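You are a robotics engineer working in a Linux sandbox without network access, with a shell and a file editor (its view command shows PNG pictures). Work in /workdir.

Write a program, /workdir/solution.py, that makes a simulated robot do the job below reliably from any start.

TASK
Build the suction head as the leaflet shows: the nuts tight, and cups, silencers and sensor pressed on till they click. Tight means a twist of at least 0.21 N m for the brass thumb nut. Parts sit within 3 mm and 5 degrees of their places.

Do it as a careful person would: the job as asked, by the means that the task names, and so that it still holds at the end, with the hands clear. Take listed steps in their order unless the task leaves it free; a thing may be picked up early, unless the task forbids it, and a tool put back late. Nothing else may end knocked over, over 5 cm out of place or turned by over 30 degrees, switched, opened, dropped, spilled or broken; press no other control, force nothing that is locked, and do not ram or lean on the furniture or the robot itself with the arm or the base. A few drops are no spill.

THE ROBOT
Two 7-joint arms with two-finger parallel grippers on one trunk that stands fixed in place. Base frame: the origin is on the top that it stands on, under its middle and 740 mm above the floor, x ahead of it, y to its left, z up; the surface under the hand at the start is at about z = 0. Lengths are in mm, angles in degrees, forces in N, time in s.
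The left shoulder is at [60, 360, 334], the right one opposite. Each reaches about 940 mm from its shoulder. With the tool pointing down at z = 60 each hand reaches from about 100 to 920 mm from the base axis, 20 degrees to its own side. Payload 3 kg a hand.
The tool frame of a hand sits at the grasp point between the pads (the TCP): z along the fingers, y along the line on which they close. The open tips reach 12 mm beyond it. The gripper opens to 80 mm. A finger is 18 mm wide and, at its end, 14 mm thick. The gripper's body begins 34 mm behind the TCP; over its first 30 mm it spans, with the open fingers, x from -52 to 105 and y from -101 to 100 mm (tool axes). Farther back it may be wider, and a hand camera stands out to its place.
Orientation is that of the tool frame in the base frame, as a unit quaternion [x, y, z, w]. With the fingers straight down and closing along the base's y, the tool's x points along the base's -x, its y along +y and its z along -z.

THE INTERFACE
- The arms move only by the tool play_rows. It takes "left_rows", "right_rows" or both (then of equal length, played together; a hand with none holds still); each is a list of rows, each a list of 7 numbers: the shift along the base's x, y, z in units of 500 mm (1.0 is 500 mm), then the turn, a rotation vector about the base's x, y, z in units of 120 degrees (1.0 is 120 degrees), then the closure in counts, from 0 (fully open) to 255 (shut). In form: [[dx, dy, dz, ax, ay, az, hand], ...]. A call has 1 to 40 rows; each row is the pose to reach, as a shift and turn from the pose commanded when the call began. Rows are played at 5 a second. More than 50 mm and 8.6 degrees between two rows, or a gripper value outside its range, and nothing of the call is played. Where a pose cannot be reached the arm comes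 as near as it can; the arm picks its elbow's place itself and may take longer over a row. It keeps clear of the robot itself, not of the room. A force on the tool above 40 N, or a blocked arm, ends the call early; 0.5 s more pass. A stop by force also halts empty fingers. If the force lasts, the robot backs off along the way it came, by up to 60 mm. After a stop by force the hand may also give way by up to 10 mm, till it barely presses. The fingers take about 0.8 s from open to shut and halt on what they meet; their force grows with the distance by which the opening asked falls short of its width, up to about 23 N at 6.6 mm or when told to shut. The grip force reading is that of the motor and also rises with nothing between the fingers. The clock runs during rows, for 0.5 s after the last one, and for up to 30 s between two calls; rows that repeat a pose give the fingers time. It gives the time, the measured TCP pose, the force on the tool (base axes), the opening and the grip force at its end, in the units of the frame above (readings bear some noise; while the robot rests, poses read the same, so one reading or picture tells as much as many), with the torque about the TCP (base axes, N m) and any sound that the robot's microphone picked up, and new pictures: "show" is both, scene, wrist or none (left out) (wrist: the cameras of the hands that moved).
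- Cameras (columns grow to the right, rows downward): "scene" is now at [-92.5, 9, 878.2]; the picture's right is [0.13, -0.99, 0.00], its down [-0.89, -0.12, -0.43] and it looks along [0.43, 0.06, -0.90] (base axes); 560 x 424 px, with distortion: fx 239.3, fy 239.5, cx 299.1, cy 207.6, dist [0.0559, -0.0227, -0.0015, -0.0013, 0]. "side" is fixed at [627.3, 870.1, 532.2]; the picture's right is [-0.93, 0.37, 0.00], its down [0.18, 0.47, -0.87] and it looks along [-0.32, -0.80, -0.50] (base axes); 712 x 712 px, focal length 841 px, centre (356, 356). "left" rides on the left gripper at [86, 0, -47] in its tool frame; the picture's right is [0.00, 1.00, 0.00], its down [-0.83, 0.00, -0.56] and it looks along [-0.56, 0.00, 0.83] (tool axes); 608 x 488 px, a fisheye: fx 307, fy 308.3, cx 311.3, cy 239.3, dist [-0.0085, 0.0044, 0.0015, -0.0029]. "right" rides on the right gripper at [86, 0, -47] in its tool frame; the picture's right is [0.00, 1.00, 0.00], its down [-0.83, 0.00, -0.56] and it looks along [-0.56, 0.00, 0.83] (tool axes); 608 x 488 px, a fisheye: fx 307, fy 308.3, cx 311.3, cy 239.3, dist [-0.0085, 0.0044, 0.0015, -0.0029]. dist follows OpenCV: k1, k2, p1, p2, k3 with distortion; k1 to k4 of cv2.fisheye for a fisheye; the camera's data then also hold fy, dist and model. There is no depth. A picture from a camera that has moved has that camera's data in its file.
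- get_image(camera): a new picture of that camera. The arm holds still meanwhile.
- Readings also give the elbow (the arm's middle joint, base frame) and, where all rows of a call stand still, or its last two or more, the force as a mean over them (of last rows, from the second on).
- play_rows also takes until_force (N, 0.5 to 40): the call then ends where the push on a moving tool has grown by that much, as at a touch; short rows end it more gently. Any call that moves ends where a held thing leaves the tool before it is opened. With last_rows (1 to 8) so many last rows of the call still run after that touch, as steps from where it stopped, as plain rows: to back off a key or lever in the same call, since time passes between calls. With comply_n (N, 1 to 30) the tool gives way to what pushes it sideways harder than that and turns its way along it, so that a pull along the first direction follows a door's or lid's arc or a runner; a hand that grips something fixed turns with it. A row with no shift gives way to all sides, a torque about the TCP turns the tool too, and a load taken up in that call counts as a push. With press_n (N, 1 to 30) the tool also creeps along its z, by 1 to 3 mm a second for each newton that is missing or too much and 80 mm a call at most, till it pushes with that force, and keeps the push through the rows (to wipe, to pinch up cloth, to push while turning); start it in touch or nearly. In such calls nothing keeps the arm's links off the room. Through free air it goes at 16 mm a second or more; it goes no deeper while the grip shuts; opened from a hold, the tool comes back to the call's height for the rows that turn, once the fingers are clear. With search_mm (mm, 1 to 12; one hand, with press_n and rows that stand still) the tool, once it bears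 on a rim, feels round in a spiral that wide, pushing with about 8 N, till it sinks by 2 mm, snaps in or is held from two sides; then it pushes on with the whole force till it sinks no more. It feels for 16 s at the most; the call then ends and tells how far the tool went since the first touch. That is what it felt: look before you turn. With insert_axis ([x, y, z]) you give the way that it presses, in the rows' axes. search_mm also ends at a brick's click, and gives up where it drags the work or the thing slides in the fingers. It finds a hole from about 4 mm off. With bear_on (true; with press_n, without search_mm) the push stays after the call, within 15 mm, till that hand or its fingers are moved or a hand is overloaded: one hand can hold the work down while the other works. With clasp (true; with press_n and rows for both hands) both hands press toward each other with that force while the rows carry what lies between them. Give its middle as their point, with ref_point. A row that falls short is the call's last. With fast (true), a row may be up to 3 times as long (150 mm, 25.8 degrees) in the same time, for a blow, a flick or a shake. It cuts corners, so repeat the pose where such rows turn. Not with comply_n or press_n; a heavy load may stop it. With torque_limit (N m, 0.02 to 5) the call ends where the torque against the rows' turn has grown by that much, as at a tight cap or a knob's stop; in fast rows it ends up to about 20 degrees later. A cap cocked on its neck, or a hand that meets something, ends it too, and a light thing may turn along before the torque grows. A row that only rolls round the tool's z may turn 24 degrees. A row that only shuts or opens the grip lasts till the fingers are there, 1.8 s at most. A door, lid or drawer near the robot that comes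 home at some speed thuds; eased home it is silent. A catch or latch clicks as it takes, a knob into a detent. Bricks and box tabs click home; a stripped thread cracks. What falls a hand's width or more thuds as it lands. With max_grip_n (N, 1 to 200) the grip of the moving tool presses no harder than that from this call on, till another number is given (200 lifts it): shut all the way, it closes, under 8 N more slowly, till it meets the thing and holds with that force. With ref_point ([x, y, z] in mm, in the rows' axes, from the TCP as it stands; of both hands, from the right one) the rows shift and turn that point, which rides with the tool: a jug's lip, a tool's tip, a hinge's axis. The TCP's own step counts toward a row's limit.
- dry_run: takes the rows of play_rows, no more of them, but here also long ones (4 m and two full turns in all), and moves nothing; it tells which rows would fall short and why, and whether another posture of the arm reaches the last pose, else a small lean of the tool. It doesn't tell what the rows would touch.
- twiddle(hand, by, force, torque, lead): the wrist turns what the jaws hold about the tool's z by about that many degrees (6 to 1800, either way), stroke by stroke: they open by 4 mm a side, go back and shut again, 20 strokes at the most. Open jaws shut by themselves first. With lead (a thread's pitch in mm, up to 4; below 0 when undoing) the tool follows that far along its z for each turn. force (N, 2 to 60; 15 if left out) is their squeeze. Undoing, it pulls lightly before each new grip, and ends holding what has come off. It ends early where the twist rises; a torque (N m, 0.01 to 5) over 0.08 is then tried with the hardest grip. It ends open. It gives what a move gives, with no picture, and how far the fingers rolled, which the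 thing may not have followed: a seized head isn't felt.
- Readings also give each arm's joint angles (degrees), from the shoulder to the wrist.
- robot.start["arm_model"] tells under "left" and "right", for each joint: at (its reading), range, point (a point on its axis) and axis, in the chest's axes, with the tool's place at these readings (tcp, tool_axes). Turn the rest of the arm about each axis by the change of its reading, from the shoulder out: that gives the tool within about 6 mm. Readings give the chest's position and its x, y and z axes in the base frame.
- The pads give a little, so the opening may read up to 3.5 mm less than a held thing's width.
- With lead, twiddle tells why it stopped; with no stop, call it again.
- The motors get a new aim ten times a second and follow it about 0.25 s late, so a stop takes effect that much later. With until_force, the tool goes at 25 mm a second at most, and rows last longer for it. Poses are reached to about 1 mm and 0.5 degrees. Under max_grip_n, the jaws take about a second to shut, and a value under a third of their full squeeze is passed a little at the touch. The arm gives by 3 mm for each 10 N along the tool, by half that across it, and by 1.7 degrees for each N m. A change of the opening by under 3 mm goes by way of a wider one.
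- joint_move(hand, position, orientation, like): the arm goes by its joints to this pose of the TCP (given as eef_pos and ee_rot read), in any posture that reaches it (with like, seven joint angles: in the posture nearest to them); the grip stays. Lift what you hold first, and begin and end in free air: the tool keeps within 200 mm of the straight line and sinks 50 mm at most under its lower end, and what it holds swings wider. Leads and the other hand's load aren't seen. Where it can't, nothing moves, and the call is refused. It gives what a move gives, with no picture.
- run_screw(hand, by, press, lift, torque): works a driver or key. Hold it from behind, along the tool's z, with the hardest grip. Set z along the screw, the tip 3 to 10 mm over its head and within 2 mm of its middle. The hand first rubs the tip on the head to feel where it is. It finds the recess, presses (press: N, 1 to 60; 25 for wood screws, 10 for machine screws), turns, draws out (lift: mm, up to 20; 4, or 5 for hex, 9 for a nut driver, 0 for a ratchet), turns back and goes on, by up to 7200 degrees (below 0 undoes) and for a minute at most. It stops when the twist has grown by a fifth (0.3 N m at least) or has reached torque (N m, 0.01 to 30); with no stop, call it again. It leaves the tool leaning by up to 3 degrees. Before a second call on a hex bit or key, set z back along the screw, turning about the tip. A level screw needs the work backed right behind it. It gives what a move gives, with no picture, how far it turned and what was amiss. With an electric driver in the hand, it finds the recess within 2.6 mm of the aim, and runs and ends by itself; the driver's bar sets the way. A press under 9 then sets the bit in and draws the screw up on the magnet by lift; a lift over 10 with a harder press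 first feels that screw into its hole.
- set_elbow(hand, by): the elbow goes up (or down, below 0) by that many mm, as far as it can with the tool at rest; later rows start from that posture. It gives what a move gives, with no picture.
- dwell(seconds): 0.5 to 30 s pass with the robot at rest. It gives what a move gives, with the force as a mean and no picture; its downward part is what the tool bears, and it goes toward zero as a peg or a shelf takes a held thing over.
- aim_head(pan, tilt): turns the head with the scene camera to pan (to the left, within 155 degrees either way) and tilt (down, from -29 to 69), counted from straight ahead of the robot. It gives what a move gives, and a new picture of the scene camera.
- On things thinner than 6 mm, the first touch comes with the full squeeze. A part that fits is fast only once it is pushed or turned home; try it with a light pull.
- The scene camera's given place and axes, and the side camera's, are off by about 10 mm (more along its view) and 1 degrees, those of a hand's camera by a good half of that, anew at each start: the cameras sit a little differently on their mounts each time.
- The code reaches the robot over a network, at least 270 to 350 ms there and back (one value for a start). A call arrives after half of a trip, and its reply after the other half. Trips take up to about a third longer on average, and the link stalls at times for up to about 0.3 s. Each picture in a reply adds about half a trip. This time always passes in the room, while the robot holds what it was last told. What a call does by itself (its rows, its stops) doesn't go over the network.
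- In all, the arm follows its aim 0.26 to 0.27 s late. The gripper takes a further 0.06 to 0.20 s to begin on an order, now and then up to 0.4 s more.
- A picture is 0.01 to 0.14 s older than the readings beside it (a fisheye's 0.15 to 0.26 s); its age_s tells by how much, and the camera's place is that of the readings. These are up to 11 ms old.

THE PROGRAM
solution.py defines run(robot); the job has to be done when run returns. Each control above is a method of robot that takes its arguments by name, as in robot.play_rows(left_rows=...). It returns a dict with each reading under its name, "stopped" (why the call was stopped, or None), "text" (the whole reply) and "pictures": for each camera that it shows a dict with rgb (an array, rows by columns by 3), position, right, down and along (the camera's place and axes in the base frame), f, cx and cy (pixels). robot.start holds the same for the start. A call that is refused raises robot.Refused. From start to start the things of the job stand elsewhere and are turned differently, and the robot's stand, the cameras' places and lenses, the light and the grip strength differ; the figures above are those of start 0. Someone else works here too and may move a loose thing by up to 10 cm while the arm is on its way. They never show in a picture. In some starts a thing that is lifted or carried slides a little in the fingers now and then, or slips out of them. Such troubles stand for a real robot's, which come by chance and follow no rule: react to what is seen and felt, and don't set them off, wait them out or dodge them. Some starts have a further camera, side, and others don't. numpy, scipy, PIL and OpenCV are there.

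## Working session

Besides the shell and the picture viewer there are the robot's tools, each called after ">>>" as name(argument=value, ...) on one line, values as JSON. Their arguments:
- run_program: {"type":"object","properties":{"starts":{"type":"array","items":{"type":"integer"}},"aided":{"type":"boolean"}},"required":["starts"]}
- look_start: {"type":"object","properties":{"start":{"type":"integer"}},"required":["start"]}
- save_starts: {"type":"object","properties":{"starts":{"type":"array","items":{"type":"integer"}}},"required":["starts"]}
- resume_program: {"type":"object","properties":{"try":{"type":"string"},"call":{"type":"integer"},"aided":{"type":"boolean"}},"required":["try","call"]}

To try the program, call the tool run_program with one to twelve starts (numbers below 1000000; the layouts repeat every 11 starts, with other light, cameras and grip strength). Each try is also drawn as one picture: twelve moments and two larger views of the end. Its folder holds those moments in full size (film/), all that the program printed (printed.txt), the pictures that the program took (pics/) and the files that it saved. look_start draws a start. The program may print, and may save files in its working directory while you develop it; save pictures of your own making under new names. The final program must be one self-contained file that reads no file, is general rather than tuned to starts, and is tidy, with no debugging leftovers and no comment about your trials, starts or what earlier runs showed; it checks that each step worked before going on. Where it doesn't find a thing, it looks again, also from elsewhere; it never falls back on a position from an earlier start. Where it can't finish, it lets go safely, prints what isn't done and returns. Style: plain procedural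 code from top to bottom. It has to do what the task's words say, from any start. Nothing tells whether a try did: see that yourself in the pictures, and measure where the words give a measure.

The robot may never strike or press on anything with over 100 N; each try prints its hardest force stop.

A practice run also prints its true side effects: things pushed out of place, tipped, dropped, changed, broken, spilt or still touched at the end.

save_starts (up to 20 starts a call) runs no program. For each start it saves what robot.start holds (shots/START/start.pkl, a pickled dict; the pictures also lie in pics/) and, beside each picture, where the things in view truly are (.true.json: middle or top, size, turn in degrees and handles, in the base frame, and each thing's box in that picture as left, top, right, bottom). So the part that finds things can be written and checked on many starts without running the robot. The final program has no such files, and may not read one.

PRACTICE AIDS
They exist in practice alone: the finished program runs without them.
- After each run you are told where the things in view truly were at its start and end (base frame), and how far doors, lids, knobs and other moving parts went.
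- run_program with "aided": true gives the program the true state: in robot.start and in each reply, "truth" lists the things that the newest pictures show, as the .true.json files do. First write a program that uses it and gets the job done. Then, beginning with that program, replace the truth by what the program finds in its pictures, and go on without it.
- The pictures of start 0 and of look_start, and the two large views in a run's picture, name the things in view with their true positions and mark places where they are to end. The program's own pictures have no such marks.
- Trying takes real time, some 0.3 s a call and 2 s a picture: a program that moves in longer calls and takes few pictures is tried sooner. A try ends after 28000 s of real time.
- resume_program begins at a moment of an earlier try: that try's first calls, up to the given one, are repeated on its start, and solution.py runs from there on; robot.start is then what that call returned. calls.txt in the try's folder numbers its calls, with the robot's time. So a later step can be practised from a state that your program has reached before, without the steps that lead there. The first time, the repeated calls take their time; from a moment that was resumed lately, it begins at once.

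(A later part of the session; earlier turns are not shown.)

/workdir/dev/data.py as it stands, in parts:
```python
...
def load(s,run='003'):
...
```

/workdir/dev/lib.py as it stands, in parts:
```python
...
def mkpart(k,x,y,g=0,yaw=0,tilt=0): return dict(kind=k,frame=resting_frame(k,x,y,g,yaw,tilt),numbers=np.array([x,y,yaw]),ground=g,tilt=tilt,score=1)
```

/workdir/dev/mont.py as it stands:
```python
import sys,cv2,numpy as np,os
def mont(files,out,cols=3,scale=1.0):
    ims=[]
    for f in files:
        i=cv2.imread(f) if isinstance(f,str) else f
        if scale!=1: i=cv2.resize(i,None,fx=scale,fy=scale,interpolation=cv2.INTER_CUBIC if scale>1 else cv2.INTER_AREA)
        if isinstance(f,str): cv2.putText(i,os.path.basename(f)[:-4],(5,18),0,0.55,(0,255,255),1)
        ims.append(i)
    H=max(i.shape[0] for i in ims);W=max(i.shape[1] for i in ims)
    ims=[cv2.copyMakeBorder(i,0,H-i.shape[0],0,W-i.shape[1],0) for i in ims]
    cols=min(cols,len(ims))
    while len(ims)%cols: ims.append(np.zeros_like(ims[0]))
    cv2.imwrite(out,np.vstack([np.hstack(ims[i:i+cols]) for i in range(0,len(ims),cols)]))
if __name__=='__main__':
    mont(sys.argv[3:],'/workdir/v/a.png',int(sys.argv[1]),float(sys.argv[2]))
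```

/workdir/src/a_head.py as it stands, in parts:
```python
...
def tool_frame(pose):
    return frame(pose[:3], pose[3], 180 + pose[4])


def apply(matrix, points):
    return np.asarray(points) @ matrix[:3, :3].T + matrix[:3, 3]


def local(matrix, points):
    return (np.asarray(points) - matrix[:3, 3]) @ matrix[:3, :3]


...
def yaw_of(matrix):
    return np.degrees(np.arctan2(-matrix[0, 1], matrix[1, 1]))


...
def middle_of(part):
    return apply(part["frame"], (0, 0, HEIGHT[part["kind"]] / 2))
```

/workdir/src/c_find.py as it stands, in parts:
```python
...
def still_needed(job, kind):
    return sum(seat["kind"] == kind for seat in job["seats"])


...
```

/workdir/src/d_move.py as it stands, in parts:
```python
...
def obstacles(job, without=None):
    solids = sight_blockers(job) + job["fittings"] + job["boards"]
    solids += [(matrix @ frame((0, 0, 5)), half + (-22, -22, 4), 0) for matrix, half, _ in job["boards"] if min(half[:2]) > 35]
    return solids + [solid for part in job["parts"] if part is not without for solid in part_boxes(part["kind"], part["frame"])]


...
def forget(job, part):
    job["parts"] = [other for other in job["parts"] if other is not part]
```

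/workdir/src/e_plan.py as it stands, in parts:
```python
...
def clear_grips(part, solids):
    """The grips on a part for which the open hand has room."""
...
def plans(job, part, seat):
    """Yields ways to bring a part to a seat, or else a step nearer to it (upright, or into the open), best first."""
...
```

```bash
cd /workdir/dev; cat > t12.py <<'EOF'
from lib import *
J=pickle.load(open('jobs2.pkl','rb'))
for s in map(int,sys.argv[1].split(',')):
    job=J[s];T0=time.time();base=job['base']
    for kind in HEIGHT:
        while still_needed(job,kind):
            parts=sorted([p for p in job['parts'] if p['kind']==kind],key=lambda p:-p['frame'][1,3]);seat=max([q for q in job['seats'] if q['kind']==kind],key=lambda q:q['frame'][1,3])
            part=parts[0]
            for it in range(4):
                t=time.time();plan=next(plans(job,part,seat),None);dt=time.time()-t
                d='%d %s %s rel %s t%d y%d %.1fs '%(s,kind,middle_of(part).round(),local(base,middle_of(part))[:2].round(),part['tilt'],yaw_of(part['frame']),dt)
                if plan is None: print(d,'NO PLAN',len(clear_grips(part,obstacles(job,part))));break
                if plan['cost']>45 or not plan['seat'] or plan['grip']['pose'][4] or dt>5: print(d,plan['hand'][0],'cost %d'%plan['cost'],'grip',plan['grip']['pose'][2:].round(),'slide',(plan['out'][5]-plan['grip']['pose'])[:2].round(),'end',plan['end'].round(),'seat' if plan['seat'] else 'table',flush=True)
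                if plan['seat']: break
                m=tool_frame(plan['end'])@plan['grip']['held'];forget(job,part);c=apply(m,(0,0,HEIGHT[kind]/2));up=m[2,2]>0.9
                part=mkpart(kind,c[0],c[1],0,yaw_of(m) if up else np.degrees(np.arctan2(m[1,2],m[0,2])),0 if up else TILT_WHEN_LYING[kind]);job['parts'].append(part)
            forget(job,part);job['seats']=[q for q in job['seats'] if q is not seat];job['filled'].append(seat)
    print(s,'total %.0f'%(time.time()-T0))
EOF
python3 t12.py 1,2,3,4,5,6 > o1.txt 2>&1 & python3 t12.py 7,8,9,10,11 > o2.txt 2>&1; wait; cat o1.txt o2.txt | sed -E 's/\. +/ /g; s/\.\]/]/g; s/\[ +/[/g'
```

```text
1 nut [178 440 8] rel [-188 240] t0 y0 0.9s  l cost 160 grip [18 30 40] slide [0 0] end [163 725 18 60 40] table
1 nut [160 720 8] rel [-205 520] t0 y29 0.5s  l cost 132 grip [20 75 0] slide [0 0] end [160 720 20 60 0] table
1 nut [160 720 8] rel [-205 520] t0 y14 0.5s  l cost 132 grip [20 75 0] slide [0 0] end [160 720 20 60 0] table
1 nut [160 720 8] rel [-205 520] t0 y0 0.5s  l cost 132 grip [20 75 0] slide [0 0] end [160 720 20 60 0] table
1 nut [314 411 8] rel [-51 211] t0 y0 0.8s  l cost 180 grip [19 255 -20] slide [0 0] end [157 721 19 330 -20] table
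1 nut [420 22 8] rel [55 -178] t0 y0 0.5s  NO PLAN 0
1 cup [335 732 16] rel [-30 532] t0 y0 1.4s  l cost 34 grip [27 60 10] slide [0 0] end [333 258 93 315 10] seat
1 cup [85 572 16] rel [-280 372] t0 y0 1.9s  l cost 149 grip [27 90 30] slide [0 0] end [159 718 27 60 30] table
1 total 15
2 nut [133 33 8] rel [-181 -17] t0 y0 0.6s  r cost 77 grip [20 240 0] slide [0 0] end [283 166 82 90 0] seat
2 nut [358 -390 8] rel [43 -439] t0 y0 0.4s  r cost 136 grip [20 0 0] slide [0 0] end [540 -370 20 0 0] table
2 nut [540 -370 8] rel [225 -420] t0 y0 0.2s  r cost 129 grip [20 0 0] slide [0 0] end [540 -370 20 0 0] table
2 nut [540 -370 8] rel [225 -420] t0 y0 0.2s  r cost 129 grip [20 0 0] slide [0 0] end [540 -370 20 0 0] table
2 nut [540 -370 8] rel [225 -420] t0 y0 0.2s  r cost 129 grip [20 0 0] slide [0 0] end [540 -370 20 0 0] table
2 nut [279 -438 8] rel [-37 -488] t0 y0 0.2s  r cost 144 grip [19 345 20] slide [0 0] end [523 -490 19 0 20] table
2 nut [520 -490 8] rel [205 -540] t0 y14 0.2s  r cost 129 grip [20 345 0] slide [0 0] end [520 -490 20 0 0] table
2 nut [520 -490 8] rel [205 -540] t0 y29 0.2s  r cost 129 grip [20 345 0] slide [0 0] end [520 -490 20 0 0] table
2 nut [520 -490 8] rel [205 -540] t0 y44 0.2s  r cost 129 grip [20 345 0] slide [0 0] end [520 -490 20 0 0] table
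2 cup [347 417 24] rel [33 368] t0 y0 1.0s  l cost 47 grip [43 15 10] slide [0 0] end [283 49 100 315 10] seat
2 cup [184 336 16] rel [-131 287] t70 y171 0.2s  NO PLAN 0
2 cup [41 229 16] rel [-274 179] t0 y0 0.5s  r cost 33 grip [27 90 -20] slide [0 0] end [283 -7 93 60 -20] seat
2 sensor [397 -19 22] rel [82 -69] t0 y0 2.3s  NO PLAN 0
2 total 14
3 nut [164 440 8] rel [-201 441] t0 y0 0.3s  l cost 161 grip [17 60 50] slide [0 0] end [526 523 17 30 50] table
3 nut [520 520 8] rel [155 520] t0 y-29 0.2s  l cost 130 grip [20 15 0] slide [0 0] end [540 520 20 0 0] table
3 nut [540 520 8] rel [175 520] t0 y-44 0.2s  l cost 130 grip [20 15 0] slide [0 0] end [540 520 20 0 0] table
3 nut [540 520 8] rel [175 520] t0 y-59 0.2s  l cost 130 grip [20 15 0] slide [0 0] end [540 520 20 0 0] table
3 nut [528 319 8] rel [163 319] t0 y0 0.4s  l cost 129 grip [20 0 0] slide [0 0] end [540 520 20 0 0] table
3 nut [540 520 8] rel [175 520] t0 y0 0.2s  l cost 130 grip [20 15 0] slide [0 0] end [540 520 20 0 0] table
3 nut [540 520 8] rel [175 520] t0 y-14 0.2s  l cost 130 grip [20 15 0] slide [0 0] end [540 520 20 0 0] table
3 nut [540 520 8] rel [175 520] t0 y-29 0.2s  l cost 130 grip [20 15 0] slide [0 0] end [540 520 20 0 0] table
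3 cup [92 224 16] rel [-273 224] t0 y0 0.5s  r cost 25 grip [27 105 -10] slide [0 0] end [397 0 93 45 -10] seat
3 cup [413 218 16] rel [48 218] t0 y0 1.2s  l cost 30 grip [27 270 -10] slide [0 0] end [333 -59 93 240 -10] seat
3 cup [476 140 16] rel [111 140] t0 y0 1.8s  l cost 49 grip [27 210 0] slide [0 0] end [397 -58 92 225 0] seat
3 total 13
4 cartridge [335 -394 21] rel [-30 -494] t0 y0 1.1s  l cost 59 grip [37 285 0] slide [0 0] end [453 70 79 315 0] seat
4 nut [485 140 8] rel [120 40] t0 y0 0.9s  NO PLAN 0
4 nut [512 31 8] rel [147 -69] t0 y0 0.8s  r cost 183 grip [19 15 20] slide [0 0] end [543 -280 19 0 20] table
4 nut [540 -280 8] rel [174 -380] t0 y-14 0.2s  l cost 59 grip [20 315 0] slide [0 0] end [397 -16 82 -90 0] seat
4 cup [302 360 16] rel [-63 260] t0 y0 1.5s  r cost 57 grip [27 75 -20] slide [0 0] end [397 101 93 90 -20] seat
4 cup [466 271 16] rel [101 171] t0 y0 1.6s  l cost 36 grip [27 240 -10] slide [0 0] end [397 42 93 240 -10] seat
4 total 15
5 silencer [168 -424 16] rel [-198 -423] t0 y0 0.8s  l cost 125 grip [32 195 -20] slide [0 0] end [454 33 96 255 -20] seat
5 silencer [264 -435 16] rel [-102 -435] t0 y0 1.6s  l cost 65 grip [24 285 -10] slide [0 0] end [453 -30 88 315 -10] seat
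5 nut [452 494 8] rel [87 494] t0 y0 0.2s  l cost 130 grip [20 15 0] slide [0 0] end [520 520 20 0 0] table
5 nut [520 520 8] rel [156 520] t0 y-14 0.2s  l cost 130 grip [20 15 0] slide [0 0] end [520 520 20 0 0] table
5 nut [520 520 8] rel [156 520] t0 y-29 0.2s  l cost 130 grip [20 15 0] slide [0 0] end [520 520 20 0 0] table
5 nut [520 520 8] rel [156 520] t0 y-44 0.2s  l cost 130 grip [20 15 0] slide [0 0] end [520 520 20 0 0] table
5 nut [518 -40 8] rel [153 -40] t0 y0 0.9s  NO PLAN 1
5 cup [286 487 16] rel [-79 487] t0 y0 1.4s  l cost 34 grip [27 30 20] slide [0 0] end [396 59 93 300 20] seat
5 cup [201 405 16] rel [-163 405] t0 y0 0.7s  r cost 56 grip [27 165 0] slide [0 0] end [333 58 92 135 0] seat
5 cup [516 73 16] rel [151 73] t0 y0 1.7s  l cost 44 grip [27 345 20] slide [0 0] end [332 -57 93 315 20] seat
5 total 16
6 nut [160 -36 8] rel [-155 64] t0 y0 0.7s  r cost 51 grip [20 135 0] slide [0 0] end [347 16 82 90 0] seat
6 nut [490 -390 8] rel [176 -290] t0 y0 0.4s  r cost 131 grip [20 0 0] slide [0 0] end [500 -560 20 0 0] table
6 nut [500 -560 8] rel [185 -460] t0 y0 0.2s  r cost 129 grip [20 330 0] slide [0 0] end [500 -560 20 330 0] table
6 nut [500 -560 8] rel [185 -460] t0 y0 0.2s  r cost 129 grip [20 330 0] slide [0 0] end [500 -560 20 330 0] table
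6 nut [500 -560 8] rel [185 -460] t0 y0 0.2s  r cost 129 grip [20 330 0] slide [0 0] end [500 -560 20 330 0] table
6 nut [248 -547 8] rel [-66 -447] t0 y0 0.2s  r cost 139 grip [20 315 10] slide [0 0] end [441 -641 20 330 10] table
6 nut [440 -640 8] rel [126 -540] t0 y14 0.2s  r cost 129 grip [20 315 0] slide [0 0] end [440 -640 20 330 0] table
6 nut [440 -640 8] rel [126 -540] t0 y29 0.2s  r cost 129 grip [20 315 0] slide [0 0] end [440 -640 20 330 0] table
6 nut [440 -640 8] rel [126 -540] t0 y44 0.2s  r cost 129 grip [20 315 0] slide [0 0] end [440 -640 20 330 0] table
6 cup [216 385 16] rel [-100 485] t0 y0 0.5s  r cost 51 grip [27 165 0] slide [0 0] end [283 -42 92 120 0] seat
6 cup [31 224 16] rel [-284 324] t0 y0 0.5s  r cost 30 grip [27 90 -10] slide [0 0] end [283 -100 93 90 -10] seat
6 cup [116 52 16] rel [-199 152] t0 y0 1.0s  r cost 55 grip [27 90 20] slide [0 0] end [282 -159 93 60 20] seat
6 cup [451 -46 16] rel [136 55] t0 y0 1.7s  NO PLAN 0
6 total 15
7 silencer [448 -133 16] rel [83 -133] t0 y0 1.3s  r cost 66 grip [24 330 20] slide [12 0] end [453 29 88 345 20] seat
7 plate [370 131 31] rel [5 131] t0 y89 0.2s  NO PLAN 0
7 nut [266 484 8] rel [-99 485] t0 y0 0.3s  l cost 145 grip [19 30 20] slide [0 0] end [523 519 19 0 20] table
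7 nut [520 519 8] rel [155 520] t0 y-29 0.2s  l cost 130 grip [20 15 0] slide [0 0] end [520 519 20 0 0] table
7 nut [520 519 8] rel [155 520] t0 y-44 0.2s  l cost 130 grip [20 15 0] slide [0 0] end [520 519 20 0 0] table
7 nut [520 519 8] rel [155 520] t0 y-59 0.2s  l cost 130 grip [20 15 0] slide [0 0] end [520 519 20 0 0] table
7 nut [138 4 8] rel [-226 5] t0 y0 0.5s  l cost 151 grip [20 210 -10] slide [0 0] end [121 -139 20 240 -10] table
7 nut [208 -437 8] rel [-157 -437] t0 y0 0.5s  r cost 153 grip [18 330 40] slide [0 0] end [506 -541 18 0 40] table
7 nut [500 -541 8] rel [135 -540] t0 y30 0.2s  r cost 129 grip [20 330 0] slide [0 0] end [500 -541 20 330 0] table
7 nut [500 -541 8] rel [135 -540] t0 y30 0.2s  r cost 129 grip [20 330 0] slide [0 0] end [500 -541 20 330 0] table
7 nut [500 -541 8] rel [135 -540] t0 y30 0.2s  r cost 129 grip [20 330 0] slide [0 0] end [500 -541 20 330 0] table
7 cup [64 237 16] rel [-300 238] t0 y0 0.5s  r cost 39 grip [27 90 -20] slide [0 0] end [333 0 93 60 -20] seat
7 total 16
8 cartridge [174 -548 21] rel [-191 -448] t0 y0 0.7s  r cost 148 grip [37 300 30] slide [0 0] end [341 -641 37 330 30] table
8 nut [478 15 8] rel [113 116] t0 y0 0.9s  r cost 85 grip [20 195 0] slide [0 0] end [397 16 82 90 0] seat
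8 cup [266 334 16] rel [-99 434] t70 y77 0.4s  r cost 97 grip [29 168 30] slide [0 0] end [128 110 29 120 30] table
8 cup [120 100 16] rel [-245 200] t70 y29 0.5s  r cost 17 grip [18 120 10] slide [0 0] end [132 99 18 90 10] table
8 cup [120 100 16] rel [-245 200] t70 y0 0.4s  r cost 9 grip [18 90 5] slide [0 0] end [132 100 18 90 5] table
8 cup [120 100 16] rel [-245 200] t70 y0 0.4s  r cost 9 grip [18 90 5] slide [0 0] end [132 100 18 90 5] table
8 sensor [262 -164 22] rel [-103 -64] t0 y0 1.9s  l cost 52 grip [33 0 -10] slide [0 0] end [279 -100 76 315 -10] seat
8 total 13
9 cartridge [295 -182 21] rel [-70 -82] t0 y0 1.4s  l cost 90 grip [43 0 -20] slide [-12 0] end [450 -69 85 330 -20] seat
9 silencer [114 -240 16] rel [-251 -140] t0 y0 0.5s  l cost 38 grip [24 240 -10] slide [0 0] end [453 -71 88 285 -10] seat
9 plate [303 -293 31] rel [-62 -193] t0 y-76 0.2s  r cost 38 grip [54 13 15] slide [0 -12] end [365 -258 112 -0 15] seat
9 nut [301 -498 8] rel [-63 -398] t0 y0 0.3s  r cost 139 grip [20 330 10] slide [0 0] end [461 -621 20 330 10] table
9 cup [261 -18 16] rel [-104 82] t0 y0 1.9s  r cost 50 grip [27 345 -20] slide [0 0] end [396 -158 93 120 -20] seat
9 total 13
10 cartridge [144 -535 21] rel [-220 -335] t0 y0 1.2s  r cost 150 grip [37 300 30] slide [0 0] end [361 -741 37 330 30] table
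10 silencer [121 -488 16] rel [-243 -288] t0 y0 0.7s  r cost 158 grip [24 300 50] slide [0 0] end [360 -740 24 330 50] table
10 plate [401 -406 31] rel [36 -206] t0 y94 0.4s  r cost 64 grip [54 5 -15] slide [0 0] end [317 -358 112 -180 -15] seat
10 nut [243 -144 8] rel [-122 57] t0 y0 0.8s  l cost 146 grip [20 345 -10] slide [0 0] end [159 -140 20 330 -10] table
10 nut [160 -140 8] rel [-205 60] t0 y-15 0.7s  l cost 130 grip [20 285 0] slide [0 0] end [160 -140 20 270 0] table
10 nut [160 -140 8] rel [-205 60] t0 y-30 0.7s  l cost 130 grip [20 285 0] slide [0 0] end [160 -140 20 270 0] table
10 nut [160 -140 8] rel [-205 60] t0 y-44 0.7s  l cost 130 grip [20 285 0] slide [0 0] end [160 -140 20 270 0] table
10 nut [213 -406 8] rel [-151 -206] t0 y0 0.5s  l cost 79 grip [20 180 0] slide [0 0] end [333 -316 82 -90 0] seat
10 cup [250 244 16] rel [-115 444] t70 y101 0.3s  r cost 76 grip [26 191 10] slide [0 0] end [125 171 26 150 10] table
10 cup [120 159 16] rel [-245 360] t70 y59 0.4s  r cost 14 grip [18 150 10] slide [0 0] end [127 170 18 150 10] table
10 cup [120 159 16] rel [-245 360] t70 y59 0.4s  r cost 14 grip [18 150 10] slide [0 0] end [127 170 18 150 10] table
10 cup [120 159 16] rel [-245 360] t70 y59 0.4s  r cost 14 grip [18 150 10] slide [0 0] end [127 170 18 150 10] table
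10 cup [323 63 16] rel [-42 263] t70 y-112 0.4s  l cost 232 grip [23 -112 0] slide [0 0] end [540 280 23 300 0] table
10 cup [540 280 16] rel [175 480] t70 y-59 0.2s  l cost 13 grip [18 30 5] slide [0 0] end [540 267 18 0 5] table
10 cup [540 280 16] rel [175 480] t70 y-90 0.2s  l cost 9 grip [18 0 5] slide [0 0] end [540 267 18 0 5] table
10 cup [540 280 16] rel [175 480] t70 y-90 0.2s  l cost 9 grip [18 0 5] slide [0 0] end [540 267 18 0 5] table
10 cup [78 47 16] rel [-287 248] t0 y0 0.7s  r cost 184 grip [33 75 50] slide [0 12] end [120 123 33 90 50] table
10 cup [120 120 16] rel [-245 320] t0 y14 2.2s  r cost 36 grip [27 105 10] slide [0 0] end [332 -259 93 60 10] seat
10 cup [117 -18 16] rel [-248 182] t0 y0 0.7s  l cost 168 grip [28 345 50] slide [0 0] end [138 -140 28 0 50] table
10 sensor [459 -295 22] rel [95 -94] t0 y0 2.2s  r cost 182 grip [40 345 30] slide [0 0] end [422 -684 40 300 30] table
10 sensor [420 -680 22] rel [55 -480] t0 y-45 2.3s  r cost 41 grip [33 315 10] slide [0 0] end [279 -200 76 30 10] seat
10 total 21
11 nut [289 515 8] rel [-77 515] t0 y0 0.2s  l cost 139 grip [20 30 10] slide [0 0] end [522 520 20 0 10] table
11 nut [520 520 8] rel [155 520] t0 y-29 0.2s  l cost 130 grip [20 15 0] slide [0 0] end [520 520 20 0 0] table
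11 nut [520 520 8] rel [155 520] t0 y-44 0.2s  l cost 130 grip [20 15 0] slide [0 0] end [520 520 20 0 0] table
11 nut [520 520 8] rel [155 520] t0 y-59 0.2s  l cost 130 grip [20 15 0] slide [0 0] end [520 520 20 0 0] table
11 nut [150 261 8] rel [-215 261] t0 y0 0.4s  r cost 62 grip [20 135 0] slide [0 0] end [397 116 82 90 0] seat
11 cup [264 356 24] rel [-101 356] t0 y0 0.9s  r cost 55 grip [43 75 -10] slide [0 0] end [396 57 100 30 -10] seat
11 total 12
```

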